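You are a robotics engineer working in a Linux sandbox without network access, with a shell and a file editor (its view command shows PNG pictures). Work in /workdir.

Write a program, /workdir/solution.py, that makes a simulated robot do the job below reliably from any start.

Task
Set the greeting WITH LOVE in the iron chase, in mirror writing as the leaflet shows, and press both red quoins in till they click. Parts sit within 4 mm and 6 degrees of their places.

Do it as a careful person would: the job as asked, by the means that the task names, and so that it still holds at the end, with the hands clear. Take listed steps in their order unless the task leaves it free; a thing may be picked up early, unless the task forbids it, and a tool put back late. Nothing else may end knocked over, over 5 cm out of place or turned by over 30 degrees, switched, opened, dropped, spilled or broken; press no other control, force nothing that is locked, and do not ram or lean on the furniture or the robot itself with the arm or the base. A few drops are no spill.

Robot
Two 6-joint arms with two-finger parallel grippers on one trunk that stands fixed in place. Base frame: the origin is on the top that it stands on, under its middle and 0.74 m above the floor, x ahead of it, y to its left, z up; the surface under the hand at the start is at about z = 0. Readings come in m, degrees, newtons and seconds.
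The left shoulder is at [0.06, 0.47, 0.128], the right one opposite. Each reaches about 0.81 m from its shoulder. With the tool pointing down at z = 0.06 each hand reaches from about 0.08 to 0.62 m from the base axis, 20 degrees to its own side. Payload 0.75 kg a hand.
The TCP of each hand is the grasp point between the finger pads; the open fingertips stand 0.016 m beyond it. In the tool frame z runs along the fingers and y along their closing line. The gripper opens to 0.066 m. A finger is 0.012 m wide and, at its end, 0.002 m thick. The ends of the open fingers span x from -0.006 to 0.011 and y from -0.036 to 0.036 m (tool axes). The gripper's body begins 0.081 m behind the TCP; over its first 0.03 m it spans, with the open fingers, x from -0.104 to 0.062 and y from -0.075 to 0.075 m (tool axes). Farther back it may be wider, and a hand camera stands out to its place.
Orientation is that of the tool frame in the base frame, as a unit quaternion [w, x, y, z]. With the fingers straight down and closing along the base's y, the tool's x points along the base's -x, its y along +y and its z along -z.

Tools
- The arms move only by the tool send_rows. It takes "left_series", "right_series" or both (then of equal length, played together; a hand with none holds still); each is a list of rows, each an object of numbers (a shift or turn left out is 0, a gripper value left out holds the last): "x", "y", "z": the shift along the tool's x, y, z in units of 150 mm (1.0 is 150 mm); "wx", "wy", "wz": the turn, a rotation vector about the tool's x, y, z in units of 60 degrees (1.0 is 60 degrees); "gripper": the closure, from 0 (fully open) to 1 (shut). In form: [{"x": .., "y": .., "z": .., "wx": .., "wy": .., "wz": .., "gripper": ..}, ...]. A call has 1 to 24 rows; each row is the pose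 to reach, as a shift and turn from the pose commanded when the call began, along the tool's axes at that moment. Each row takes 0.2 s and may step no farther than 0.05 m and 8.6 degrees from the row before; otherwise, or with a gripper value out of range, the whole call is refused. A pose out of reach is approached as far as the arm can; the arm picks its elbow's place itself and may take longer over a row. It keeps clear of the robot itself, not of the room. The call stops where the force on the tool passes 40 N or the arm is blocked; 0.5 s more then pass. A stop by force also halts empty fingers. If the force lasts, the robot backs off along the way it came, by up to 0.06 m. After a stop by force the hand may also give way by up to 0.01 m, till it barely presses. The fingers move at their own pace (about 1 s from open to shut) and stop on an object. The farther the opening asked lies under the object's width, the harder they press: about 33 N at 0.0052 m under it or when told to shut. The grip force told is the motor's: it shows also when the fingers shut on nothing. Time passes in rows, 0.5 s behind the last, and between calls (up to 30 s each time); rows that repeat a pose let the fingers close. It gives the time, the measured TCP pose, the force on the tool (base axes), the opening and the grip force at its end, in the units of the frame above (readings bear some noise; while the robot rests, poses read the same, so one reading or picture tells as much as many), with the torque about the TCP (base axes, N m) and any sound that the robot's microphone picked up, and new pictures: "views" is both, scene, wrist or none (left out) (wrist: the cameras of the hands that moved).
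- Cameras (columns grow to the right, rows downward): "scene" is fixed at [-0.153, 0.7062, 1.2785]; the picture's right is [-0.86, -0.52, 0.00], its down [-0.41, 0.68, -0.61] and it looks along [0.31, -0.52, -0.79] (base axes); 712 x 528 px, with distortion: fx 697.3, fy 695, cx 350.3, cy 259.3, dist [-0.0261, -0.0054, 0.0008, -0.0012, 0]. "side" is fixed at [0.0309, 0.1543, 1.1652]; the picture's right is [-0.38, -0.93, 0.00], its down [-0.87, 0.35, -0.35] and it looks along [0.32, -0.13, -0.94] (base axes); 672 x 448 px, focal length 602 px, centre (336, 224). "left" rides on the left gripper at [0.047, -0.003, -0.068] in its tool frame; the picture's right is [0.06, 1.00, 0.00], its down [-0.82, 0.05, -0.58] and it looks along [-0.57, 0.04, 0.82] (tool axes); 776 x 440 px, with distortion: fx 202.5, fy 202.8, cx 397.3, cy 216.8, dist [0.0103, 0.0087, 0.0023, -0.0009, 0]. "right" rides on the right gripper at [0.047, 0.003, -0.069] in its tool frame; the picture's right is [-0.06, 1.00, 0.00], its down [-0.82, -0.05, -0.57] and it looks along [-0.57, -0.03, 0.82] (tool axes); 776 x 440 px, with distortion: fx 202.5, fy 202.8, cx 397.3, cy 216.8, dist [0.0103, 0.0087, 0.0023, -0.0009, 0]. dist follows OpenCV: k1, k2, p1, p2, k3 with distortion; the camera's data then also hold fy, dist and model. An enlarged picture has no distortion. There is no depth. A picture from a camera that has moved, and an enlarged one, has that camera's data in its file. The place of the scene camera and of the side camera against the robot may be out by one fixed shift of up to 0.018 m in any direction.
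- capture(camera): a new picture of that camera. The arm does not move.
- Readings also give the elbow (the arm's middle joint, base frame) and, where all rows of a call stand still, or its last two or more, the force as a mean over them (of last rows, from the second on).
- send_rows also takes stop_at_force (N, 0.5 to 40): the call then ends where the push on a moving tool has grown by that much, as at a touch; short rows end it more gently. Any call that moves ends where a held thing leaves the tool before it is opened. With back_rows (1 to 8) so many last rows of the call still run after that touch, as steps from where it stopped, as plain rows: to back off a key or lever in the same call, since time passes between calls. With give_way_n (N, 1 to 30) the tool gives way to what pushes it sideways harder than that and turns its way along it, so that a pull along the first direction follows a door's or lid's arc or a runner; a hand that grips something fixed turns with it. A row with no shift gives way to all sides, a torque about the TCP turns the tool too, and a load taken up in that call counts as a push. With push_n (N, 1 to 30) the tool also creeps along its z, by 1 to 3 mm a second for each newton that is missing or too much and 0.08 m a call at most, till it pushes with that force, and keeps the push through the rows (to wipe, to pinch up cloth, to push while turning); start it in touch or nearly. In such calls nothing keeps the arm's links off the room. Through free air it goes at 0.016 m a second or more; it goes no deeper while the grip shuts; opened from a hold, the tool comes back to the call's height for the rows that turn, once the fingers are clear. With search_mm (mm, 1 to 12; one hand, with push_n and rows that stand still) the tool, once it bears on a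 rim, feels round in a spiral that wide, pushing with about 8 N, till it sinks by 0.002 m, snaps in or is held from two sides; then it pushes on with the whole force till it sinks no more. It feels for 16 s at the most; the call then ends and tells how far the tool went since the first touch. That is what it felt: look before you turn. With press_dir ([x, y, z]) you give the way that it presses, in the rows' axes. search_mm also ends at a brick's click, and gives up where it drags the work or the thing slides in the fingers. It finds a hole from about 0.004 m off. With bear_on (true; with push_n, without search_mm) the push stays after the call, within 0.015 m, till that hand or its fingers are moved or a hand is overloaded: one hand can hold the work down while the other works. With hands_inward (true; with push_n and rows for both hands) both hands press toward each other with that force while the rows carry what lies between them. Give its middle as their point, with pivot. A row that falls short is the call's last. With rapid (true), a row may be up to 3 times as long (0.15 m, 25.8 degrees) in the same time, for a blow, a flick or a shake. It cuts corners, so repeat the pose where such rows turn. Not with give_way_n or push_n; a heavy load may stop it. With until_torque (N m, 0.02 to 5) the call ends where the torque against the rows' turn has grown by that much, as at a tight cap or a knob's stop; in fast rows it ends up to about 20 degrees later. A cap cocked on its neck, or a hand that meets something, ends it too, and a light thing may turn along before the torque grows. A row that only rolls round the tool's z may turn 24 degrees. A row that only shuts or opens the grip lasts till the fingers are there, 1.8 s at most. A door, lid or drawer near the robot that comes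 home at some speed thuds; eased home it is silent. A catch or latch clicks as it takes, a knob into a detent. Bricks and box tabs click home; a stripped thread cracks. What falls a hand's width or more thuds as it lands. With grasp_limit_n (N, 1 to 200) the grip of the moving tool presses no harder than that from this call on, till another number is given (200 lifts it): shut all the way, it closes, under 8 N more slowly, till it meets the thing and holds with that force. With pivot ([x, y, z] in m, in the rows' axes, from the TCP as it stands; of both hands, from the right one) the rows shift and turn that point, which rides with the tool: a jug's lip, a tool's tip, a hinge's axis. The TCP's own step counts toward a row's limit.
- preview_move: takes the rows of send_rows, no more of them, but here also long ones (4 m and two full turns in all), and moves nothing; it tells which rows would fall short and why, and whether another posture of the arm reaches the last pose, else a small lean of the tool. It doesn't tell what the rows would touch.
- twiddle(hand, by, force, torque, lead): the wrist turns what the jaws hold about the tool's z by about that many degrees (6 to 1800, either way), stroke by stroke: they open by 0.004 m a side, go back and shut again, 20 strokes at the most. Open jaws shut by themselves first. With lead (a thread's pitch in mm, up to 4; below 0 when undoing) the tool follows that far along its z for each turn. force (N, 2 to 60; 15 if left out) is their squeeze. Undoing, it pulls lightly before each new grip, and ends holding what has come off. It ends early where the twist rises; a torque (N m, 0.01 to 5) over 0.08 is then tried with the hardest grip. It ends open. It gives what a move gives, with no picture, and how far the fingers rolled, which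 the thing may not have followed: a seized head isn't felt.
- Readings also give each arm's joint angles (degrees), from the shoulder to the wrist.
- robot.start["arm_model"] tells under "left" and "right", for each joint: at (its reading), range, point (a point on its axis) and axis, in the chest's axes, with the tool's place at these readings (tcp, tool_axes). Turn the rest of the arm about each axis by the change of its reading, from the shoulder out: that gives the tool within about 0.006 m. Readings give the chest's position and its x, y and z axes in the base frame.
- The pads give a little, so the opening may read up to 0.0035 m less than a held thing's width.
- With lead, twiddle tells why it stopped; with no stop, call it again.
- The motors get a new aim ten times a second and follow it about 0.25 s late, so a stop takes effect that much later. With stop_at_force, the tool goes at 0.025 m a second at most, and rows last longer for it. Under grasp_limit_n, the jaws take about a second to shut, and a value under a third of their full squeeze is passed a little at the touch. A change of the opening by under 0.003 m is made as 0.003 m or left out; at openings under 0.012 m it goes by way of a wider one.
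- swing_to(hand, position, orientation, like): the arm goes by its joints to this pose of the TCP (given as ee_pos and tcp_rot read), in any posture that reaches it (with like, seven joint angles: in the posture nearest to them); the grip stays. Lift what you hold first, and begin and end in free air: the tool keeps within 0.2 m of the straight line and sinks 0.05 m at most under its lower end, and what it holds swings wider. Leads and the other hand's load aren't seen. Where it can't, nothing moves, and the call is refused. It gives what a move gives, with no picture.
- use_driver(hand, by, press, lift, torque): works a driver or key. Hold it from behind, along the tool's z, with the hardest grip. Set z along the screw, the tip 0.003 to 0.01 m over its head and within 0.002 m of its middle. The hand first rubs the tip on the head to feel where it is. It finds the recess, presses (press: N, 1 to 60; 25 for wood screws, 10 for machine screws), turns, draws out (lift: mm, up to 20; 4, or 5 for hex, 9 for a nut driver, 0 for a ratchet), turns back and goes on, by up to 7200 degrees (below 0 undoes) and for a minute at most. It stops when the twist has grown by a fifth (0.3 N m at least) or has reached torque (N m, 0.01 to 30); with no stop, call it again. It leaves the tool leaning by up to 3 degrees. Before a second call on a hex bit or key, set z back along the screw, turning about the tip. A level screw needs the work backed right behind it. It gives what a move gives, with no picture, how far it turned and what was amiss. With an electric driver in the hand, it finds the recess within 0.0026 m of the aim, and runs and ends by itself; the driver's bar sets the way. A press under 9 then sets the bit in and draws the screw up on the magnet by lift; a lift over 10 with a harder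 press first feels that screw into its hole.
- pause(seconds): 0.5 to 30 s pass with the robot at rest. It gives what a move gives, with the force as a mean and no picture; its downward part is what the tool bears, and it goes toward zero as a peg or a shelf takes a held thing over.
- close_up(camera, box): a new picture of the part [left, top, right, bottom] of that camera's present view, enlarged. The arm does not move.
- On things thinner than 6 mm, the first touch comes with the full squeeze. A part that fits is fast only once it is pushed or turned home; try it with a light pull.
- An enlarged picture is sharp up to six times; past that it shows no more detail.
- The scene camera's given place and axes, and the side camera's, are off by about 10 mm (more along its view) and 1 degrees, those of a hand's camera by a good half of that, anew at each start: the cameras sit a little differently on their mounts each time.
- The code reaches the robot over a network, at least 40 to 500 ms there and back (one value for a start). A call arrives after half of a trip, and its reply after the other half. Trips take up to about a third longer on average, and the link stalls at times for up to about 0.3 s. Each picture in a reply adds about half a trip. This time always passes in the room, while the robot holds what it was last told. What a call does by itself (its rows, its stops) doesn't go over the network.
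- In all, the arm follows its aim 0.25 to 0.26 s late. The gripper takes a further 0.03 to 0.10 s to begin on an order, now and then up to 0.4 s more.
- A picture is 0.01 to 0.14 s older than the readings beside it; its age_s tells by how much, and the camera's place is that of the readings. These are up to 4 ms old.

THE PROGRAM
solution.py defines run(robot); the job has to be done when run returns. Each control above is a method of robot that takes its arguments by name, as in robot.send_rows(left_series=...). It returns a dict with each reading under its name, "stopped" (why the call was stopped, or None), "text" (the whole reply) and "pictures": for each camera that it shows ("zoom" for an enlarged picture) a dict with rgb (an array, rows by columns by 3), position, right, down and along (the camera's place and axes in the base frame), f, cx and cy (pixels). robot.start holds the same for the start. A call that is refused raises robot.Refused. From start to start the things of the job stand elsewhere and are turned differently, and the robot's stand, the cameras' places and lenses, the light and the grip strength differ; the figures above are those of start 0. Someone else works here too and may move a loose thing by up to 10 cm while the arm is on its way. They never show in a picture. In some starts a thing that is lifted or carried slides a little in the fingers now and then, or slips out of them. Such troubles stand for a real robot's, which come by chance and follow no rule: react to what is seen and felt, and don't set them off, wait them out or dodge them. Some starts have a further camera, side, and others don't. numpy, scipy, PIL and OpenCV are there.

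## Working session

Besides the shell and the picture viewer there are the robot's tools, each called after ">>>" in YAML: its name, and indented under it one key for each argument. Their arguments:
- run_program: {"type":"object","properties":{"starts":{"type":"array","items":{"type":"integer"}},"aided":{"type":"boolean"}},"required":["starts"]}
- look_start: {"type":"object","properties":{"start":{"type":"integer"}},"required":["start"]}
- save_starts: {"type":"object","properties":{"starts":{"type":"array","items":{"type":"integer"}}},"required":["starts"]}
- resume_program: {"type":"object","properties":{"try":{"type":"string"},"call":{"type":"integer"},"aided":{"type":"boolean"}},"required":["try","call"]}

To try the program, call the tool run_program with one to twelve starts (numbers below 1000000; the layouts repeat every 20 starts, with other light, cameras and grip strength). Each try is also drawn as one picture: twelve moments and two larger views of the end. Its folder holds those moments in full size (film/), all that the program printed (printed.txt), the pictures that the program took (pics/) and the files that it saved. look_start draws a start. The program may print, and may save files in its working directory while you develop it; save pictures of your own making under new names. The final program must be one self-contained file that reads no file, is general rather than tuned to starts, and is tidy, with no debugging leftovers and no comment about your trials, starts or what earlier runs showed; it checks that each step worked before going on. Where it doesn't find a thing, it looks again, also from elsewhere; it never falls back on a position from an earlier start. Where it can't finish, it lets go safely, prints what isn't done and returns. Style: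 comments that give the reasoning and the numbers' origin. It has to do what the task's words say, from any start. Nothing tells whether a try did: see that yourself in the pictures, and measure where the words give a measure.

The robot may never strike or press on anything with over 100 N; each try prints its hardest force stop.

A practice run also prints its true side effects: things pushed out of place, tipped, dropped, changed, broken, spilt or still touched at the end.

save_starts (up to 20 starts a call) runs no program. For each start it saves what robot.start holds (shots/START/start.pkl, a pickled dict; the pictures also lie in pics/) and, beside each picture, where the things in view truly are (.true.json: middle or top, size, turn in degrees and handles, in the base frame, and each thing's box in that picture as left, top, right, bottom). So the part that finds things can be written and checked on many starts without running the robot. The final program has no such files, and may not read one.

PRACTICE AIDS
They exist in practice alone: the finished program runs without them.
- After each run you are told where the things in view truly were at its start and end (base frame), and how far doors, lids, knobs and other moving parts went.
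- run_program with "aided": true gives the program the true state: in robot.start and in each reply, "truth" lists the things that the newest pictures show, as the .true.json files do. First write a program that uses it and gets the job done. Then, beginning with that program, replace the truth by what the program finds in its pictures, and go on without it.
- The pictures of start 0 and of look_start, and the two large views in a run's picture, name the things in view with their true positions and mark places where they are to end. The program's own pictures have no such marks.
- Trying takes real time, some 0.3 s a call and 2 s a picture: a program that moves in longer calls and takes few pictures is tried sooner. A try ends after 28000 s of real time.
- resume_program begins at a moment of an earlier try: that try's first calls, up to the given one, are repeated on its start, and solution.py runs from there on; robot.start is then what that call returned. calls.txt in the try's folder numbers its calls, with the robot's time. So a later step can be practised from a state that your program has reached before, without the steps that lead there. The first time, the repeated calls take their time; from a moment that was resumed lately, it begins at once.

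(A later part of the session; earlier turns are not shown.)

```bash
cd /workdir && cat src/p1_geo.py src/p2_arm.py src/p3_view.py
```

```text
"""Set WITH LOVE in the iron chase and press both quoins home.

The right arm does all the work and its hand camera all the looking. Lengths are in
mm and angles in radians; a pose is a 4 x 4 matrix in the base frame.
"""
import itertools

import cv2
import numpy as np
from scipy.optimize import least_squares
from scipy.spatial.transform import Rotation

DEG = np.pi / 180
X, Y, Z = np.eye(3)
DOWN = np.diag([-1.0, 1.0, -1.0])   # tool axes with the fingers straight down
inv = np.linalg.inv
norm = np.linalg.norm


class Trouble(Exception):
    """A step did not work out; the message says which."""


# ---------------------------------------------------------------- geometry

def turn(vector):
    return cv2.Rodrigues(np.asarray(vector, float))[0]


def turn_of(rotation):
    return Rotation.from_matrix(rotation).as_rotvec()


def pose(place=(0, 0, 0), rotation=np.eye(3)):
    result = np.eye(4)
    result[:3, :3], result[:3, 3] = rotation, place
    return result


def twist(six):
    """The pose made of a shift and a rotation vector."""
    return pose(six[:3], turn(six[3:]))


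def twist_of(frame):
    return np.r_[frame[:3, 3], turn_of(frame[:3, :3])]


def apply(frame, points):
    return np.asarray(points, float) @ frame[:3, :3].T + frame[:3, 3]


def unit(vector):
    return vector / (norm(vector, axis=-1, keepdims=True) + 1e-12)


def squared_up(columns):
    """The rotation nearest to three rounded axes."""
    u, _, v = np.linalg.svd(np.column_stack(columns))
    return u @ v


def wrapped(angle):
    return (angle + np.pi) % (2 * np.pi) - np.pi


def yaw_of(frame):
    return np.arctan2(frame[1, 0], frame[0, 0])


def tilt_of(frame):
    return np.arccos(np.clip(frame[2, 2], -1, 1))


def corners(low, high):
    return np.array(list(itertools.product(*zip(low, high))), float)


# ---------------------------------------------------------------- the arm

JOINTS = [0, 1, 3, 4, 5, 6]     # of the seven readings, the third is a dummy
# Rows stay well inside the 50 mm and 8.6 degrees allowed, as friction leads come on top.
ROW_SHIFT, ROW_TURN = 32.0, 6.3 * DEG
# First guesses, from slow command ramps: half of each joint's dead band, and its sag for each N m.
DEAD_BAND = np.array([0.32, 0.58, 0.38, 0.16, 0.16, 0.24]) * DEG
SAG = np.array([0, -0.13, -0.13, -0.33, -0.2, 0]) * DEG
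STIFFNESS = np.array([43, 265, 227, 78, 37, 10.4]) * 1000     # N mm a radian, from pressing on the table


class Arm:
    """The right arm: its kinematics, their calibration, and moves that beat friction.

    Three poses differ: the commanded one, the one read from the motors (joints q) and
    the true one. Callers deal in true poses only.
    """

    def __init__(self, robot):
        self.robot = robot
        start = robot.start
        model = start['arm_model']['right']
        chest = np.array(start['chest position']) * 1000
        points = np.array(model['point'])[JOINTS] * 1000 + chest
        tool = pose(np.array(model['tcp']) * 1000 + chest, squared_up(model['tool_axes']))
        self.shoulder = points[1]
        self.upper, self.fore = norm(points[2] - points[1]), norm(points[4] - points[2])
        self.hand = norm(tool[:3, 3] - points[4])
        # The upper arm is cranked: the elbow stands ahead of the shoulder's reading.
        at = np.array(model['at'])[JOINTS] * DEG
        elbow = (points[2] - points[1]) @ turn(at[0] * Z)
        self.crank = np.arctan2(elbow[0], elbow[2]) - at[1]
        self.limits = np.array(model['range'])[JOINTS] * DEG
        self.told_mount = inv(tool) @ camera_pose(start['pictures']['right'])
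        self.errors = np.zeros(21)      # joint offsets, camera mount, give under load, footing
        # Per joint, command minus reading = [1, load, direction] . friction: a Kalman filter.
        self.friction = np.c_[np.zeros(6), SAG, DEAD_BAND]
        self.doubt = np.array([np.diag([0.25, 0.08, 0.12]) ** 2 * DEG ** 2] * 6)
        self.mat_tint = -0.5            # log red over green of the mat in this hand's camera
        self.clicks = 0
        self.take(start)
        self.command, self.in_step = self.chain(self.q)[0], False

    def chain(self, q):
        """Tool pose, joint axes and joint places for the joint angles q."""
        waist = turn(q[0] * Z)
        elbow = self.shoulder + waist @ turn((q[1] + self.crank) * Y)[:, 2] * self.upper
        fore = waist @ turn((q[1] + q[2]) * Y)
        wrist = elbow + fore[:, 2] * self.fore
        rolled = fore @ turn(q[3] * Z)
        hand = rolled @ turn(q[4] * Y) @ turn(q[5] * Z)
        axes = np.array([Z, waist[:, 1], waist[:, 1], fore[:, 2], rolled[:, 1], hand[:, 2]])
        places = np.array([self.shoulder, self.shoulder, elbow, wrist, wrist, wrist])
        return pose(wrist + hand[:, 2] * self.hand, hand), axes, places

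    def joints(self, tool):
        """Joint angles for a tool pose, elbow up and wrist unflipped; None if too far."""
        wrist = tool[:3, 3] - tool[:3, 2] * self.hand - self.shoulder
        span = norm(wrist)
        bend = (span ** 2 - self.upper ** 2 - self.fore ** 2) / (2 * self.upper * self.fore)
        if abs(bend) >= 1:
            return None
        bend = np.arccos(bend)
        upper = (np.arctan2(np.hypot(*wrist[:2]), wrist[2])
                 - np.arctan2(self.fore * np.sin(bend), self.upper + self.fore * np.cos(bend)))
        waist = np.arctan2(wrist[1], wrist[0])
        rest = (turn(waist * Z) @ turn((upper + bend) * Y)).T @ tool[:3, :3]
        return np.array([waist, upper - self.crank, bend + self.crank,
                         np.arctan2(rest[1, 2], rest[0, 2]), np.arccos(np.clip(rest[2, 2], -1, 1)),
                         np.arctan2(rest[2, 1], -rest[2, 0])])

    def load(self, q):
        """Gravity's torque on each joint in N m, from rough masses of the three links."""
        tool, axes, places = self.chain(q)
        masses = ((1, 0.8, (places[1] + places[2]) / 2), (2, 0.9, (places[2] + places[3]) / 2),
                  (5, 1.0, apply(tool, (-15, 0, -115))))
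        torque = np.zeros(6)
        for last, kilos, centre in masses:
            lever = (centre - places[:last + 1]) / 1000
            torque[:last + 1] += kilos * 9.81 * (axes[:last + 1, 1] * lever[:, 0]
                                                 - axes[:last + 1, 0] * lever[:, 1])
        return torque

    def misreading(self, q):
        return self.errors[:6] + self.errors[12:18] * self.load(q)

    def tool(self, q=None):
        q = self.q if q is None else q
        return self.footing() @ self.chain(q + self.misreading(q))[0]

    def footing(self):
        """How the arm's foot stands askew, and above its told height."""
        foot = self.shoulder * (1, 1, 0)
        return pose(foot + self.errors[20] * Z, turn(np.r_[self.errors[18:20], 0])) @ pose(-foot)

    def mount(self):
        return self.told_mount @ twist(self.errors[6:12])

    def solve(self, tool):
        """The readings at which the tool truly has this pose; None if it is out of range."""
        q = self.joints(inv(self.footing()) @ tool)
        if q is None:
            return None
        q = wrapped(q - self.misreading(q - self.misreading(q)))
        # 3 degrees inside the limits, and short of the stretched elbow and straight wrist.
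        inside = (q > self.limits[:, 0] + 3 * DEG) & (q < self.limits[:, 1] - 3 * DEG)
        usable = q[2] > self.crank + 14 * DEG and q[4] > 12 * DEG and abs(q[3]) < 75 * DEG
        return q if inside.all() and usable else None

    def jacobian(self, q, point):
        _, axes, places = self.chain(q)
        return np.r_[np.cross(axes, point - places).T, axes.T]

    def take(self, reply):
        """Note a reply's readings; the position refines the coarser joint angles."""
        self.reply = reply
        self.clicks += 'click' in reply['text'].lower()
        q = np.array(reply['right_joint angles'])[JOINTS] * DEG
        place = self.chain(q)[0][:3, 3]
        slope = self.jacobian(q, place)[:3]
        miss = np.array(reply['right_ee_pos']) * 1000 - place
        self.q = q + slope.T @ np.linalg.solve(slope @ slope.T + 100 ** 2 * np.eye(3), miss)
        self.opening = reply['right_gripper_width'] * 1000

    def lead(self, q, direction=np.zeros(6)):
        """How far the command must lie past q for the joints to get there."""
        return (self.friction * np.c_[np.ones(6), self.load(q), direction]).sum(1)

    def learn(self, q, direction, seen):
        """Update the friction model with the command-minus-reading seen after a free move."""
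        features = np.c_[np.ones(6), self.load(q), direction]
        for j in np.flatnonzero(np.abs(direction) == 1):
            self.doubt[j, 0, 0] += (0.025 * DEG) ** 2     # the offset wanders with posture
            spread = self.doubt[j] @ features[j]
            gain = spread / (features[j] @ spread + (0.13 * DEG) ** 2)
            miss = seen[j] - features[j] @ self.friction[j]
            self.friction[j] += gain * np.clip(miss, -0.5 * DEG, 0.5 * DEG)
            self.doubt[j] -= np.outer(gain, spread)

    def resync(self):
        """Rows are relative to the command, so pin it down once with an absolute move."""
        goal = self.chain(self.q + self.lead(self.q))[0]
        x, y, z, w = Rotation.from_matrix(goal[:3, :3]).as_quat()
        self.take(self.robot.swing_to(hand='right', position=list(goal[:3, 3] / 1000),
                                      orientation=[w, x, y, z],
                                      like=list(self.reply['right_joint angles'])))
        self.command, self.in_step = goal, True

    def rows(self, commands):
        scale = np.r_[[150] * 3, [60 * DEG] * 3]
        return [dict(zip(('x', 'y', 'z', 'wx', 'wy', 'wz'),
                         (twist_of(inv(self.command) @ command) / scale).tolist()))
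                for command in commands]

    def play(self, aims, opening=None, **options):
        """Send joint aims as rows."""
        commands = [self.chain(aim)[0] for aim in aims]
        while commands:
            # 20 rows keep a call's whole turn under half a circle.
            batch, commands = commands[:20], commands[20:]
            rows = self.rows(batch)
            if opening is not None:
                rows = [dict(row, gripper=float(np.clip(1 - opening / 66, 0, 1))) for row in rows]
            self.take(self.robot.send_rows(right_series=rows, **options))
            self.command = batch[-1]
            if self.reply['stopped'] or 'out of reach' in self.reply['text']:
                self.command, self.in_step = self.chain(self.q + self.lead(self.q))[0], False
                raise Trouble('the arm stopped: ' + (self.reply['stopped'] or 'out of reach'))

    def between(self, start, end, pace):
        """Postures from start to end, a row apart, that keep the TCP on a straight line."""
        first, last = (self.chain(q)[0][:3, 3] for q in (start, end))
        count = int(norm(last - first) / pace) + 1
        while True:
            path = [start]
            for share in np.arange(1, count) / count:
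                q = start + share * (end - start)
                exact = self.joints(pose(first + share * (last - first), self.chain(q)[0][:3, :3]))
                usable = exact is not None and np.abs(wrapped(exact - q)).max() < 40 * DEG
                path.append(q + wrapped(exact - q) if usable else q)
            poses = [self.chain(q)[0] for q in path + [end]]
            steps = np.array([twist_of(inv(a) @ b) for a, b in zip(poses, poses[1:])])
            excess = max(norm(steps[:, :3], axis=1).max() / ROW_SHIFT,
                         norm(steps[:, 3:], axis=1).max() / ROW_TURN)
            if excess <= 1:
                return path[1:] + [end]
            if count > 300:
                raise Trouble('no smooth path')
            count = int(count * excess) + 1

    def drive(self, postures, pace=ROW_SHIFT, opening=None, free=True):
        """Pass through the postures, leading each joint by its dead band.

        At the end the command goes back to the middle of the band, which stops the creep.
        """
        path = [self.q]
        for q in postures:
            path += self.between(path[-1], q, pace)
        aims = []
        for before, q in zip(path, path[1:]):
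            direction = np.clip((q - before) / (0.02 * DEG), -1, 1)
            aims.append(q + self.lead(q, direction))
        self.play(aims + [aims[-1]] * 2 + [q + self.lead(q)], opening)
        if free and self.in_step:
            self.learn(self.q, direction, aims[-1] - self.q)

    def posture(self, tool, force=(0, 0, 0)):
        """The aim that holds the tool at this pose while its tips push with the force (N)."""
        q = self.solve(tool)
        if q is None:
            raise Trouble('a pose is out of reach')
        return q + self.jacobian(q, apply(tool, FINGERTIP))[:3].T @ force / STIFFNESS

    def move(self, *goals, **options):
        self.drive([self.posture(goal) for goal in goals], **options)

    def trim(self, goal, point=(0, 0, 16), within=0.35, tries=6):
        """Bring a point of the tool, and the tool's roll, accurately to the goal pose.

        The two middle wrist joints slip in jumps of 0.4 degrees (1.4 mm at the tips), so
        they stay put unless they are far out, and the other four make up for them.
        """
        for _ in range(tries):
            now = self.tool()
            miss = np.r_[apply(goal, point) - apply(now, point), turn_of(goal[:3, :3] @ now[:3, :3].T)]
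            slope = self.jacobian(self.q, apply(now, point))
            change = np.linalg.solve(slope, miss)
            active = np.abs(change) > np.array([0, 0, 0, 0.8, 0.8, 0.2]) * DEG
            if norm(miss[:3]) < within and not active[3:].any():
                break
            weights = np.r_[1, 1, 1, [10] * 3]
            change = np.zeros(6)
            change[active] = np.linalg.lstsq(slope[:, active] * weights[:, None], miss * weights, rcond=None)[0]
            self.drive([self.q + change])

    def set_opening(self, opening, rows=3):
        rows = [{'gripper': float(np.clip(1 - opening / 66, 0, 1))}] * rows
        self.take(self.robot.send_rows(right_series=rows))


def camera_pose(picture):
    return pose(np.array(picture['position']) * 1000,
                squared_up([picture['right'], picture['down'], picture['along']]))


# ---------------------------------------------------------------- pictures

# Cross-sections of one finger in tool axes, from the task's figures and the hand camera's
# pictures: z, then for the inner and the outer face its y from the pad's tip and its range of x.
FINGER = np.array([[16, 0, -2, 8.3, 1.6, -2, 8.3], [0, 1.5, -9, 11.5, 10, -7, 9.5],
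                   [-35, 5, -23, 21, 29, -18, 13], [-70, 5, -30, 28, 32, -26, 18]], float)
FINGERTIP = np.array([3.3, 0, 16])      # middle of the line on which the two tips grip
CLEAR_RAY = unit(np.array([-0.08, 0, 1]))   # in tool axes: the camera's view past the fingers


def finger_corners(opening, side):
    return np.array([(x, side * (opening / 2 + y), row[0]) for row in FINGER
                     for y, *span in (row[1:4], row[4:]) for x in span])


class View:
    """An enlarged picture of the hand camera, with the arm's posture at that moment."""

    def __init__(self, arm, picture):
        self.arm, self.q, self.opening = arm, arm.q, arm.opening
        self.f, self.centre = picture['f'], np.array([picture['cx'], picture['cy']])
        self.rgb = cv2.GaussianBlur(picture['rgb'], (0, 0), 0.8)
        self.height, self.width = self.rgb.shape[:2]

    def camera(self):
        return self.arm.tool(self.q) @ self.arm.mount()

    def warmth(self, logs):
        return logs @ WARM - self.arm.mat_tint

    def pixels(self, points):
        """Where points given in the camera's axes show."""
        return points[..., :2] / np.maximum(points[..., 2:], 1.0) * self.f + self.centre

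    def sample(self, image, pixels):
        return cv2.remap(image, pixels.astype(np.float32), None, cv2.INTER_LINEAR,
                         borderMode=cv2.BORDER_REPLICATE)

    def clear(self, covers=()):
        """Mask of what neither the fingers nor the convex covers (base frame) hide."""
        mask = np.zeros((self.height, self.width), np.uint8)
        mask[3:-3, 3:-3] = 1
        to_camera = inv(self.camera())
        solids = [apply(to_camera, cover) for cover in covers]
        solids += [apply(inv(self.arm.mount()), finger_corners(self.opening, side)) for side in (-1, 1)]
        for solid in solids:
            if solid[:, 2].max() > 1:
                hull = cv2.convexHull(np.clip(self.pixels(solid), -2e4, 2e4).astype(np.int32))
                cv2.fillConvexPoly(mask, hull, 0)
                cv2.polylines(mask, [hull], True, 0, int(self.f / 60) + 1)   # half a degree of margin
        return mask


def photograph(arm, points=None, margin=8):
    """Enlarge the part of the view that holds the points, or the strip beside the fingers."""
    whole = arm.robot.start['pictures']['right']
    size = np.array(whole['rgb'].shape[1::-1])
    low, high = size * (0.245, 0), size * (0.76, 0.515)
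    if points is not None:
        seen = apply(inv(arm.tool() @ arm.mount()), points)
        pixels = seen[:, :2] / np.maximum(seen[:, 2:], 1.0) * whole['f'] + (whole['cx'], whole['cy'])
        # Farther down and out, the picture shows little but the gripper.
        low, high = np.clip([pixels.min(0) - margin, pixels.max(0) + margin], size * (0.19, 0), size * (0.81, 0.62))
        # Keep the picture's shape, and no more than the six times that stay sharp.
        half = size / 2 * max(((high - low) / size).max(), 1 / 6)
        middle = np.clip((low + high) / 2, half, size - half)
        low, high = middle - half, middle + half
    reply = arm.robot.close_up(camera='right', box=[int(v) for v in np.r_[low, high]])
    return View(arm, reply['pictures']['zoom'])


def viewpoint(arm, point, distance, spin=0.0, lean=0.0, side=0.0):
    """A tool pose that has the point in clear view; it leans out as far as reach demands."""
    bearing = np.arctan2(*(point - arm.shoulder)[1::-1])
    seen = arm.mount()[:3, 3] + distance * CLEAR_RAY
    for more in np.arange(0, 50, 5) * DEG:
        axes = turn(bearing * Z) @ turn(-(lean + more) * Y) @ turn(side * X) @ DOWN @ turn(spin * Z)
        tool = pose(point - axes @ seen, axes)
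        q = arm.solve(tool)
        if q is not None and q[2] > 45 * DEG:
            return tool
    return None
```

```bash
cd /workdir && cat src/p4_shapes.py src/p5_find.py
```

```text
# ---------------------------------------------------------------- the things

# Sizes are measured from enlarged pictures. A thing's origin is the middle of its underside;
# its x runs along the rows of type, its y towards the top of the letters.
# A cue weighs log red, green and blue so that it falls when an edge is crossed outwards.
DARK, WARM, ORANGE, YELLOW, NO_CUE = np.array([[-1, 0, 0], [1, -1, 0], [1, 0, -1], [0.5, 0.5, -1], [0, 0, 0]])
# Warmth is log red over green, counted from the mat's. Shadow and colour cast barely change it.
IRON_WARMTH, BAR_WARMTH, WOOD_WARMTH = (0.33, 0.6), (0.58, 1.05), 0.66


def rectangle(x0, y0, x1, y1):
    return [(x0, y0), (x1, y0), (x1, y1), (x0, y1)]


def mirrored(right_half):
    return right_half + [(-x, y) for x, y in right_half[::-1] if x]


class Shape:
    """A thing's box and sample points on the edges that a camera can see of it."""

    def __init__(self, name, size, symmetric=False):
        self.name, self.size, self.symmetric = name, np.array(size, float), symmetric
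        self.low, self.high = self.size * (-0.5, -0.5, 0), self.size * (0.5, 0.5, 1)
        self.corners = corners(self.low, self.high)
        self.outline = rectangle(*self.low[:2], *self.high[:2])
        self.middle = self.size * (0, 0, 0.5)
        # One row a sample: point, tangent, outward normal, cue, and the least and most
        # cosine between that normal and the line of sight at which the edge shows.
        self.edges = np.zeros((0, 14))

    def add_edge(self, a, b, z, cue, spacing, least=-1, most=1):
        """A level edge from a to b, with the thing on its left."""
        a, b = np.array([a, b], float)
        along = np.r_[unit(b - a), 0]
        count = max(1, round(norm(b - a) / spacing))
        self.edges = np.r_[self.edges, [np.r_[a + (b - a) * (i + 0.5) / count, z, along, np.cross(along, Z),
                                              cue, least, most] for i in range(count)]]

    def add_side(self, a, b, foot, top, cue, spacing, crease=True):
        """An upright side is bounded by its top seen from behind, by its foot from in front."""
        self.add_edge(a, b, top, cue, spacing, most=0)
        self.add_edge(a, b, foot, cue, spacing, least=0)
        if crease:
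            self.add_edge(a, b, top, NO_CUE, spacing, least=0.12)

    def add_wall(self, outline, foot, top, cue, spacing, hole=False, crease=True):
        outline = np.array(outline, np.float32)
        if (cv2.contourArea(outline, True) < 0) != hole:
            outline = outline[::-1]
        for a, b in zip(outline, np.roll(outline, -1, 0)):
            self.add_side(a, b, foot, top, cue, spacing, crease)


class Block(Shape):
    """A block of type: a wooden body 21 mm high with its sign 2 mm proud."""

    def __init__(self, name, width, sign, hole=None, cue=DARK, warmth=0.53, symmetric=False):
        super().__init__(name, (width, 34, 23), symmetric)
        self.cue, self.warmth = cue, warmth
        self.add_wall(self.outline, 0, 21, NO_CUE, 3)
        ink = np.zeros((240, 240), np.float32)      # the sign, at 4 pixels a millimetre
        for outline, inked in ((sign, 1), (hole, 0)):
            if outline is not None:
                self.add_wall(outline, 21, 23, cue, 1.8, hole=not inked, crease=False)
                cv2.fillPoly(ink, [np.round((np.array(outline) + 30) * 4).astype(np.int32)], inked)
        self.ink = cv2.GaussianBlur(ink, (0, 0), 3)

    def ink_at(self, points):
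        return cv2.remap(self.ink, ((points[..., :2] + 30) * 4).astype(np.float32), None, cv2.INTER_LINEAR)


def make_blocks():
    """The type as seen from above, so in mirror writing: signs are 30 high, strokes 5.7 wide."""
    t = np.linspace(0, 2 * np.pi, 40, endpoint=False)
    circle, six = np.c_[np.cos(t), np.sin(t)], np.arange(6) * 60 * DEG
    hexagon = np.c_[np.cos(six), np.sin(six)]
    heart = 0.8125 * np.c_[16 * np.sin(t) ** 3,
                           13 * np.cos(t) - 5 * np.cos(2 * t) - 2 * np.cos(3 * t) - np.cos(4 * t)]
    half_n = [(13.5, 15), (7.8, 15), (-7.8, -6), (-7.8, 15), (-13.5, 15)]
    blocks = [
        Block('W', 40, mirrored([(3.1, 15), (7.8, -2.3), (11.7, 15), (18, 15), (11.2, -15),
                                 (4.9, -15), (0, 3.1)])),
        Block('I', 16, mirrored([(6, 15), (6, 9.3), (2.85, 9.3), (2.85, -9.3), (6, -9.3), (6, -15)]),
              symmetric=True),
        Block('T', 29, mirrored([(12.5, 15), (12.5, 9.3), (2.85, 9.3), (2.85, -15)])),
        Block('H', 31, mirrored([(7.8, 2.85), (7.8, 15), (13.5, 15), (13.5, -15), (7.8, -15),
                                 (7.8, -2.85)]), symmetric=True),
        Block('hexagon', 34, 15 * hexagon, 10.7 * hexagon, ORANGE, 0.97, symmetric=True),
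        Block('heart', 30, heart + (0, 2.1), cue=WARM, warmth=1.3),
        Block('L', 24, [(4.3, 15), (10, 15), (10, -15), (-10, -15), (-10, -9.3), (4.3, -9.3)]),
        Block('O', 36, circle * (16, 15), circle * (10.3, 9.3), symmetric=True),
        Block('V', 33, mirrored([(0, -6.7), (8.2, 15), (14.5, 15), (3.15, -15)])),
        Block('E', 27, [(-11.5, 15), (11.5, 15), (11.5, -15), (-11.5, -15), (-11.5, -9.3), (5.8, -9.3),
                        (5.8, -2.85), (-7.9, -2.85), (-7.9, 2.85), (5.8, 2.85), (5.8, 9.3), (-11.5, 9.3)]),
        # Spare type, known so that it is told apart and left alone.
        Block('F', 26, [(-11, 15), (11, 15), (11, -15), (5.3, -15), (5.3, -2.85), (-7.5, -2.85),
                        (-7.5, 2.85), (5.3, 2.85), (5.3, 9.3), (-11, 9.3)]),
        Block('K', 28, [(12, 15), (12, -15), (6.3, -15), (6.3, -3.3), (-5.8, -15), (-12, -15), (3.3, 0),
                        (-12, 15), (-5.8, 15), (6.3, 3.3), (6.3, 15)]),
        Block('N', 31, half_n + [(-x, -y) for x, y in half_n], symmetric=True)]
    return {block.name: block for block in blocks}


def make_chase():
    chase = Shape('chase', (202, 120.8, 16))
    chase.add_wall(chase.outline, 0, RIM, WARM, 5)
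    chase.add_wall(mirrored([(END, SIDE), (END, NOTCH), (95.6, NOTCH), (95.6, -NOTCH), (END, -NOTCH),
                             (END, -SIDE)]), FLOOR, RIM, NO_CUE, 4, hole=True)
    for side in (-1, 1):
        chase.add_wall(rectangle(-84.5, side * 16.3, -68.3, side * 42.7), FLOOR, FLOOR, WARM, 2.5, crease=False)
    return chase


def make_bar():
    bar = Shape('bar', (189, 24, 11), symmetric=True)
    bar.add_wall(bar.outline, 0, 11, YELLOW, 2.5)      # iron and mat are equally little yellow
    return bar


def make_quoin():
    """A red body 18 mm wide between two mirror-bright plates that end 1 mm below its top."""
    quoin = Shape('quoin', (22, 33, 19), symmetric=True)
    for s in (-1, 1):
        quoin.add_side((8 * s, 16.5 * s), (-8 * s, 16.5 * s), 0, 19, WARM, 1)
        quoin.add_edge((9 * s, -15 * s), (9 * s, 15 * s), 19, WARM, 1.5, most=0)
        quoin.add_edge((9 * s, -15 * s), (9 * s, 15 * s), 18, WARM, 1.5, least=0)
        quoin.add_edge((11 * s, -14 * s), (11 * s, 14 * s), 18, NO_CUE, 1.5)
    return quoin


# In the chase: height of floor and rim, half the room inside, half the notches' width.
FLOOR, RIM, END, SIDE, NOTCH = 7.0, 16.0, 87.5, 47.14, 12.55
ROW, MARK = (12 + SIDE) / 2, -76.4      # y of a row's middle, x of the red marks
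HALF_TURN = pose(rotation=turn(np.pi * Z))
BLOCKS, CHASE, BAR, QUOIN = make_blocks(), make_chase(), make_bar(), make_quoin()
MAT_TOP = 9.0


# ---------------------------------------------------------------- finding things

def edge_hits(view, mask, shape, frame, reach):
    """Search across each visible model edge, up to `reach` mm, for the edge in the picture."""
    to_camera = inv(view.camera()) @ frame
    edges = shape.edges
    facing = (unit(inv(to_camera)[:3, 3] - edges[:, :3]) * edges[:, 6:9]).sum(1)
    pixels = view.pixels(apply(to_camera, edges[:, :3]))
    column, row = np.clip(pixels, 0, (view.width - 1, view.height - 1)).astype(int).T
    use = (facing > edges[:, 12]) & (facing <= edges[:, 13]) & (mask[row, column] > 0)
    if reach > 1.5:         # far from the answer, only edges with a colour cue can be trusted
        use &= edges[:, 9:12].any(1)
    if use.sum() < 4:
        return None
    edges, pixels = edges[use], pixels[use]
    points, cue = edges[:, :3], edges[:, 9:12]
    along, outward = (view.pixels(apply(to_camera, points + 0.1 * edges[:, k:k + 3])) - pixels for k in (3, 6))
    normal = unit(along)[:, ::-1] * (1, -1)
    normal *= np.sign((normal * outward).sum(1, keepdims=True))
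    scale = np.median(apply(to_camera, points)[:, 2]) / view.f      # mm a pixel
    radius = max(2.0, reach / scale)
    stride = max(0.5, radius / 16)
    steps = np.arange(-int(radius / stride) - 1, int(radius / stride) + 2) * stride
    lines = pixels[:, None] + steps[:, None] * normal[:, None]
    colours = np.mean([view.sample(view.rgb, lines + k * unit(along)[:, None]) for k in (-2, 0, 2)], 0)
    slope = np.gradient(colours, axis=1)
    fall = -(np.gradient(np.log(colours + 4), axis=1) * cue[:, None]).sum(2)
    if reach > 1.5:
        strength, least, plenty = fall / stride, 0.015, 0.06
    else:
        strength, least, plenty = norm(slope, axis=2) / stride * (fall >= 0), 1.2, 8.0
    before, at, after = strength[:, :-2], strength[:, 1:-1], strength[:, 2:]
    # Among clear edges the nearest wins.
    merit = ((at >= before) & (at > after) & (at > least)) * at / (at + plenty)
    best = (merit * np.exp(-0.5 * (steps[1:-1] / radius) ** 2)).argmax(1)
    pick = np.arange(len(best)), best
    offset = steps[1:-1][best] + stride * 0.5 * (before - after)[pick] / ((before - 2 * at + after)[pick] - 1e-9)
    found = merit[pick] > 0
    target = (pixels * normal).sum(1) + offset
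    return points[found], normal[found], target[found], scale, len(points)


def fit(views, shape, start, doubt, reaches, covers=()):
    """Move a thing's pose until its edges lie on those in the views.

    `doubt` is how far `start` may be out, in the thing's own axes. Returns the pose, the
    share of its visible edges that were met, and the information matrix of the result.
    """
    frame, share = start, 0.0
    prior = information = np.diag(1 / np.array(doubt, float) ** 2)
    masks = [view.clear(covers) for view in views]
    for reach in reaches:
        hits = [(view, inv(view.camera()), edge_hits(view, mask, shape, frame, reach))
                for view, mask in zip(views, masks)]
        for _ in range(3):
            information, pull = prior.copy(), -prior @ twist_of(inv(start) @ frame)
            met = sought = 0
            for view, from_base, hit in hits:
                if hit is None:
                    continue
                points, normal, target, scale, count = hit
                to_camera = from_base @ frame
                seen = apply(to_camera, points)
                miss = (target - (view.pixels(seen) * normal).sum(1)) * scale
                across = np.c_[normal, -(normal * seen[:, :2]).sum(1) / seen[:, 2]]
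                across = across @ to_camera[:3, :3] * (view.f * scale / seen[:, 2:])
                slope = np.c_[across, np.cross(points, across)]
                noise = 0.15 + 0.6 * scale      # the model's own error, and the pixels'
                weight = 1 / (1 + (miss / max(reach / 4, 0.7 * noise)) ** 2) / (2 * noise) ** 2
                information += slope.T * weight @ slope
                pull += slope.T * weight @ miss
                met, sought = met + (np.abs(miss) < noise).sum(), sought + count
            frame = frame @ twist(np.linalg.solve(information, pull))
            share = met / max(sought, 30)
    return frame, share, information


def overhead(view, height, step, window):
    """The view laid flat on a level plane: its colours' logs, their mask, each cell's place."""
    xs, ys = (np.arange(low, high, step) for low, high in zip(*window))
    places = np.stack([*np.meshgrid(xs, ys), np.full((len(ys), len(xs)), height)], -1)
    seen = apply(inv(view.camera()), places)
    pixels = view.pixels(seen)
    valid = (view.sample(view.clear(), pixels) > 0) & (seen[..., 2] > 1)
    blur = 0.4 * step * view.f / np.median(seen[valid][:, 2]) if valid.any() else 1
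    return np.log(view.sample(cv2.GaussianBlur(view.rgb, (0, 0), blur), pixels) + np.float32(4)), valid, places


def around(place, distance):
    return place[:2] - distance, place[:2] + distance


def turned_grid(radius, step, yaw):
    """The cells of a square patch, in the axes of a thing that is turned by yaw."""
    ticks = np.arange(-int(radius / step), int(radius / step) + 1) * step
    return np.stack(np.meshgrid(ticks, ticks), -1) @ turn(yaw * Z)[:2, :2]


def peaks(score, least, apart):
    """Cells that are the best within `apart` cells, best first."""
    best = cv2.dilate(score, np.ones((2 * apart + 1,) * 2, np.uint8))
    cells = np.argwhere((score >= best) & (score > least))
    return [tuple(cell) for cell in cells[np.argsort(-score[tuple(cells.T)])]]


def slab_guesses(view, shape, warmth, height, window):
    """(score, pose) where a dark rectangle of the shape's size, within this range of warmth, stands out."""
    step = min(shape.size[1] / 8, 5)
    logs, valid, places = overhead(view, height, step, window)
    warm = view.warmth(logs)
    mat = logs[valid & (np.abs(warm) < 0.17), 1]
    # Iron and walnut are darker than the mat; the table and the leaflet are far lighter.
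    dark = logs[..., 1] < (np.median(mat) + 0.3 if len(mat) else np.inf)
    evidence = (2.0 * (dark & (warm > warmth[0]) & (warm < warmth[1])) - 1) * valid
    yaws = np.arange(0, 180, 4) * DEG
    scores = []
    for yaw in yaws:
        beyond = np.abs(turned_grid(130, step, yaw)) - shape.high[:2]
        inside = (beyond < 0).all(2)
        ends, sides = ((beyond[..., k] > 3) & (beyond[..., k] < 14) & (beyond[..., 1 - k] < 0) for k in (0, 1))
        kernel = 0.5 * inside / inside.sum() - 0.25 * ends / ends.sum() - 0.25 * sides / sides.sum()
        scores.append(cv2.filter2D(evidence, -1, kernel, borderType=cv2.BORDER_CONSTANT))
    score, best = np.max(scores, 0), np.argmax(scores, 0)
    return [(score[cell], pose(places[cell] - shape.size * Z, turn(yaws[best[cell]] * Z)))
            for cell in peaks(score, 0.3, 12)[:2]]


def refit(view, block, guess, doubt=(6, 6, 8, 0.25, 0.25, 0.3), covers=(), wide=()):
    """(score, pose) of a part near the guess. Real blocks score over 0.85, others under 0.75."""
    frame, share, _ = fit([view], block, guess, doubt, (*wide, 3, 2, 1.6, 1, 0.6), covers)
    if not isinstance(block, Block):
        return share, frame
    face = np.stack(np.meshgrid(np.arange(block.low[0] + 1, block.high[0] - 0.9, 0.7),
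                                np.arange(-16, 16.1, 0.7)), -1)
    pixels = view.pixels(apply(inv(view.camera()) @ frame, np.dstack([face, face[..., 0] * 0 + 22])))
    shown = view.sample(view.clear(), pixels) > 0
    ink, logs = block.ink_at(face)[shown], np.log(view.sample(view.rgb, pixels)[shown] + 4.0)
    if shown.mean() < 0.7 or ink.max() < 0.9:
        return 0.0, frame
    # Under the hand's shadow a black letter shows better by its lack of the wood's colour.
    cues = (DARK, -ORANGE) if block.cue is DARK else (block.cue,)
    likeness = max(np.corrcoef(ink, logs @ cue + 1e-6 * ink)[0, 1] for cue in cues)
    off_colour = [abs(np.median(view.warmth(logs[part])) - warmth) - 0.11
                  for part, warmth in ((ink < 0.15, WOOD_WARMTH), (ink > 0.85, block.warmth))]
    return likeness - 0.5 * max(0, 0.8 - share) - 0.8 * np.maximum(off_colour, 0).sum(), frame


class SignFinder:
    """Finds blocks by correlating a flattened view with every sign at every 10 degrees."""
    STEP, RADIUS = 1.6, 24

    def __init__(self):
        self.kinds, signs, faces = [], [], []
        for block in BLOCKS.values():
            for yaw in np.arange(0, 180 if block.symmetric else 360, 10) * DEG:
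                cells = turned_grid(self.RADIUS, self.STEP, yaw)
                face = (np.abs(cells) < block.high[:2] - 0.5).all(2)
                ink = block.ink_at(cells)
                self.kinds.append((block, yaw))
                signs.append(unit(((ink - ink[face].mean()) * face).ravel()))
                faces.append(face.ravel() / np.sqrt(face.sum()))
        self.signs, self.faces = np.array(signs, np.float32).T, np.array(faces, np.float32).T

    def find(self, view, height, window):
        """(score, pose, block) of each block whose top is near this height."""
        logs, valid, places = overhead(view, height, self.STEP, window)
        dark = -(logs[..., 1] + logs[..., 2]) / 2       # all signs are dark in green and blue
        dark -= dark.mean()
        mean = cv2.blur(dark, (15, 15))
        lively = cv2.blur(dark ** 2, (15, 15)) - mean ** 2 > 0.09 ** 2
        lively &= cv2.blur(np.float32(logs @ ORANGE > 0.15), (19, 19)) > 0.12     # wood is near
        lively &= cv2.blur(np.float32(valid), (19, 19)) > 0.85
        half = int(self.RADIUS / self.STEP)
        patches = np.lib.stride_tricks.sliding_window_view(np.pad(dark, half, 'edge'), (2 * half + 1,) * 2)
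        score = np.zeros(dark.shape, np.float32)
        cells = np.argwhere(lively)
        for batch in np.array_split(cells, len(cells) // 3000 + 1):
            if len(batch):
                score[tuple(batch.T)] = self.correlate(patches[tuple(batch.T)]).max(1)
        found = []
        for cell in peaks(score, 0.5, 7)[:25]:
            near = cells[np.abs(cells - cell).max(1) <= 4]
            scores = self.correlate(patches[tuple(near.T)])
            tried = []
            for k in np.argsort(-scores.max(0)):
                block, yaw = self.kinds[k]
                if len(tried) == 4 or scores[:, k].max() < score[cell] - 0.2:
                    break
                if any(block is other and abs(wrapped(yaw - angle)) < 25 * DEG for _, _, other, angle in tried):
                    continue
                guess = pose(places[tuple(near[scores[:, k].argmax()])] - 22 * Z, turn(yaw * Z))
                tried.append((*refit(view, block, guess), block, yaw))
            found.append(max(tried, key=lambda entry: entry[0])[:3])
        return [entry for entry in found if entry[0] > 0.79]

    def correlate(self, patches):
        patches = patches.reshape(len(patches), -1)
        # The small constant keeps plain surfaces from scoring on their grain.
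        return patches @ self.signs / np.sqrt(patches ** 2 @ self.faces ** 2 * (self.faces > 0).sum(0)
                                              - (patches @ self.faces) ** 2 + 1.0)


def redness(view, logs):
    return np.clip((view.warmth(logs) - 0.85) / 0.35, 0, 1).astype(np.float32)


def red_spots(view, window):
    """Middles of the patches that are red enough to be part of a quoin."""
    logs, valid, places = overhead(view, 25, 1.0, window)
    red = (redness(view, logs) > 0.15) & valid
    count, labels = cv2.connectedComponents(cv2.morphologyEx(np.uint8(red), cv2.MORPH_CLOSE, np.ones((9, 9))))
    spots = [places[labels == k] for k in range(1, count)]
    return [(spot.min(0) + spot.max(0)) / 2 for spot in spots if 10 < len(spot) < 2500]


def find_quoin(view, spot, ground, may_lie=True):
    """(score, pose) of a quoin near the spot, upright or fallen over, by what shows red of it.

    Lying on a plate it shows only a thin red border, which is missing along its foot.
    """
    step, level = 0.7, ground + 20
    eye = view.camera()[:3, 3]
    spot = eye + (spot - eye) * (level - eye[2]) / (spot[2] - eye[2])
    logs, valid, places = overhead(view, level, step, around(spot, 44))
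    seen = redness(view, logs) * valid
    body = corners((-9, -16.5, 0), (9, 16.5, 19))
    plate = np.array([(x, y, z) for x, z in ((9, 0), (9, 18), (11, 18), (11, 4)) for y in (-15, 15)], float)
    half, best = 42, (0.0, None)

    def paint(canvas, points, value):
        flat = eye + (points - eye) * (level - eye[2]) / (points[:, 2:] - eye[2])
        cells = ((flat - spot)[:, :2] / step + half) * 8
        cv2.fillConvexPoly(canvas, cv2.convexHull(np.round(cells).astype(np.int32)), value, cv2.LINE_AA, 3)

    attitudes = (0 * X, 19, 180), (90 * DEG * Y, 22, 360), (90 * DEG * X, 33, 360)
    for attitude, height, sweep in attitudes[:3 if may_lie else 1]:
        for yaw in np.arange(0, sweep, 6) * DEG:
            frame = pose((*spot[:2], ground + height / 2), turn(yaw * Z) @ turn(attitude)) @ pose(-QUOIN.middle)
            red, whole = np.zeros((2, 2 * half + 1, 2 * half + 1), np.uint8)
            paint(red, apply(frame, body), 255)
            paint(whole, apply(frame, QUOIN.corners), 1)
            for side in (-1, 1):
                if apply(inv(frame), eye)[0] * side > 9:
                    paint(red, apply(frame, plate * (side, 1, 1)), 0)
            red = cv2.GaussianBlur(np.float32(red), (0, 0), 0.8)
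            whole = cv2.dilate(whole, np.ones((11, 11), np.uint8)).astype(np.float32)
            energy = cv2.matchTemplate(seen ** 2, whole, cv2.TM_CCORR) + 1
            score = cv2.matchTemplate(seen, red / norm(red), cv2.TM_CCORR) / np.sqrt(energy)
            row, column = np.unravel_index(score.argmax(), score.shape)
            if score.max() > best[0]:
                best = score.max(), pose(places[row + half, column + half] - spot) @ frame
    score, frame = best
    if score > 0.45 and tilt_of(frame) < 45 * DEG:
        frame = refit(view, QUOIN, frame, (4, 4, 3, 0.01, 0.01, 0.2))[1]     # its tilt shows too little
    return score, frame


def calibrate(arm, sightings, chase):
    """Fit the arm's errors so that all sightings show one chase, lying level on the mat.

    A sighting is (posture, chase in the camera's axes, its information). Returns the chase.
    """
    # Expected sizes of the errors. A waist offset would only turn the whole scene.
    doubt = np.r_[np.array([0.01, 1, 1, 4, 3, 4]) * DEG, 4, 4, 7, [0.6 * DEG] * 3,
                  np.array([0.001, 0.05, 0.1, 0.3, 0.4, 0.001]) * DEG, [0.5 * DEG] * 2, 1]
    # Readings are rounded, so no sighting counts as better than 0.25 mm and 0.1 degrees.
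    floor = np.diag([0.25] * 3 + [0.1 * DEG] * 3) ** 2
    whiten = [np.linalg.cholesky(inv(inv(information) + floor)).T for _, _, information in sightings]

    def level(values):
        return pose((*values[21:23], MAT_TOP), turn(values[23] * Z))

    def misses(values):
        arm.errors = values[:21]
        view = [white @ twist_of(inv(arm.tool(q) @ arm.mount() @ seen) @ level(values))
                for (q, seen, _), white in zip(sightings, whiten)]
        return np.r_[np.concatenate(view), values[:21] / doubt]

    start = np.r_[arm.errors, chase[:2, 3], yaw_of(chase)]
    result = least_squares(misses, start, x_scale=np.r_[doubt, 5, 5, 0.05], loss='soft_l1', f_scale=2)
    arm.errors = result.x[:21]
    return level(result.x)
```

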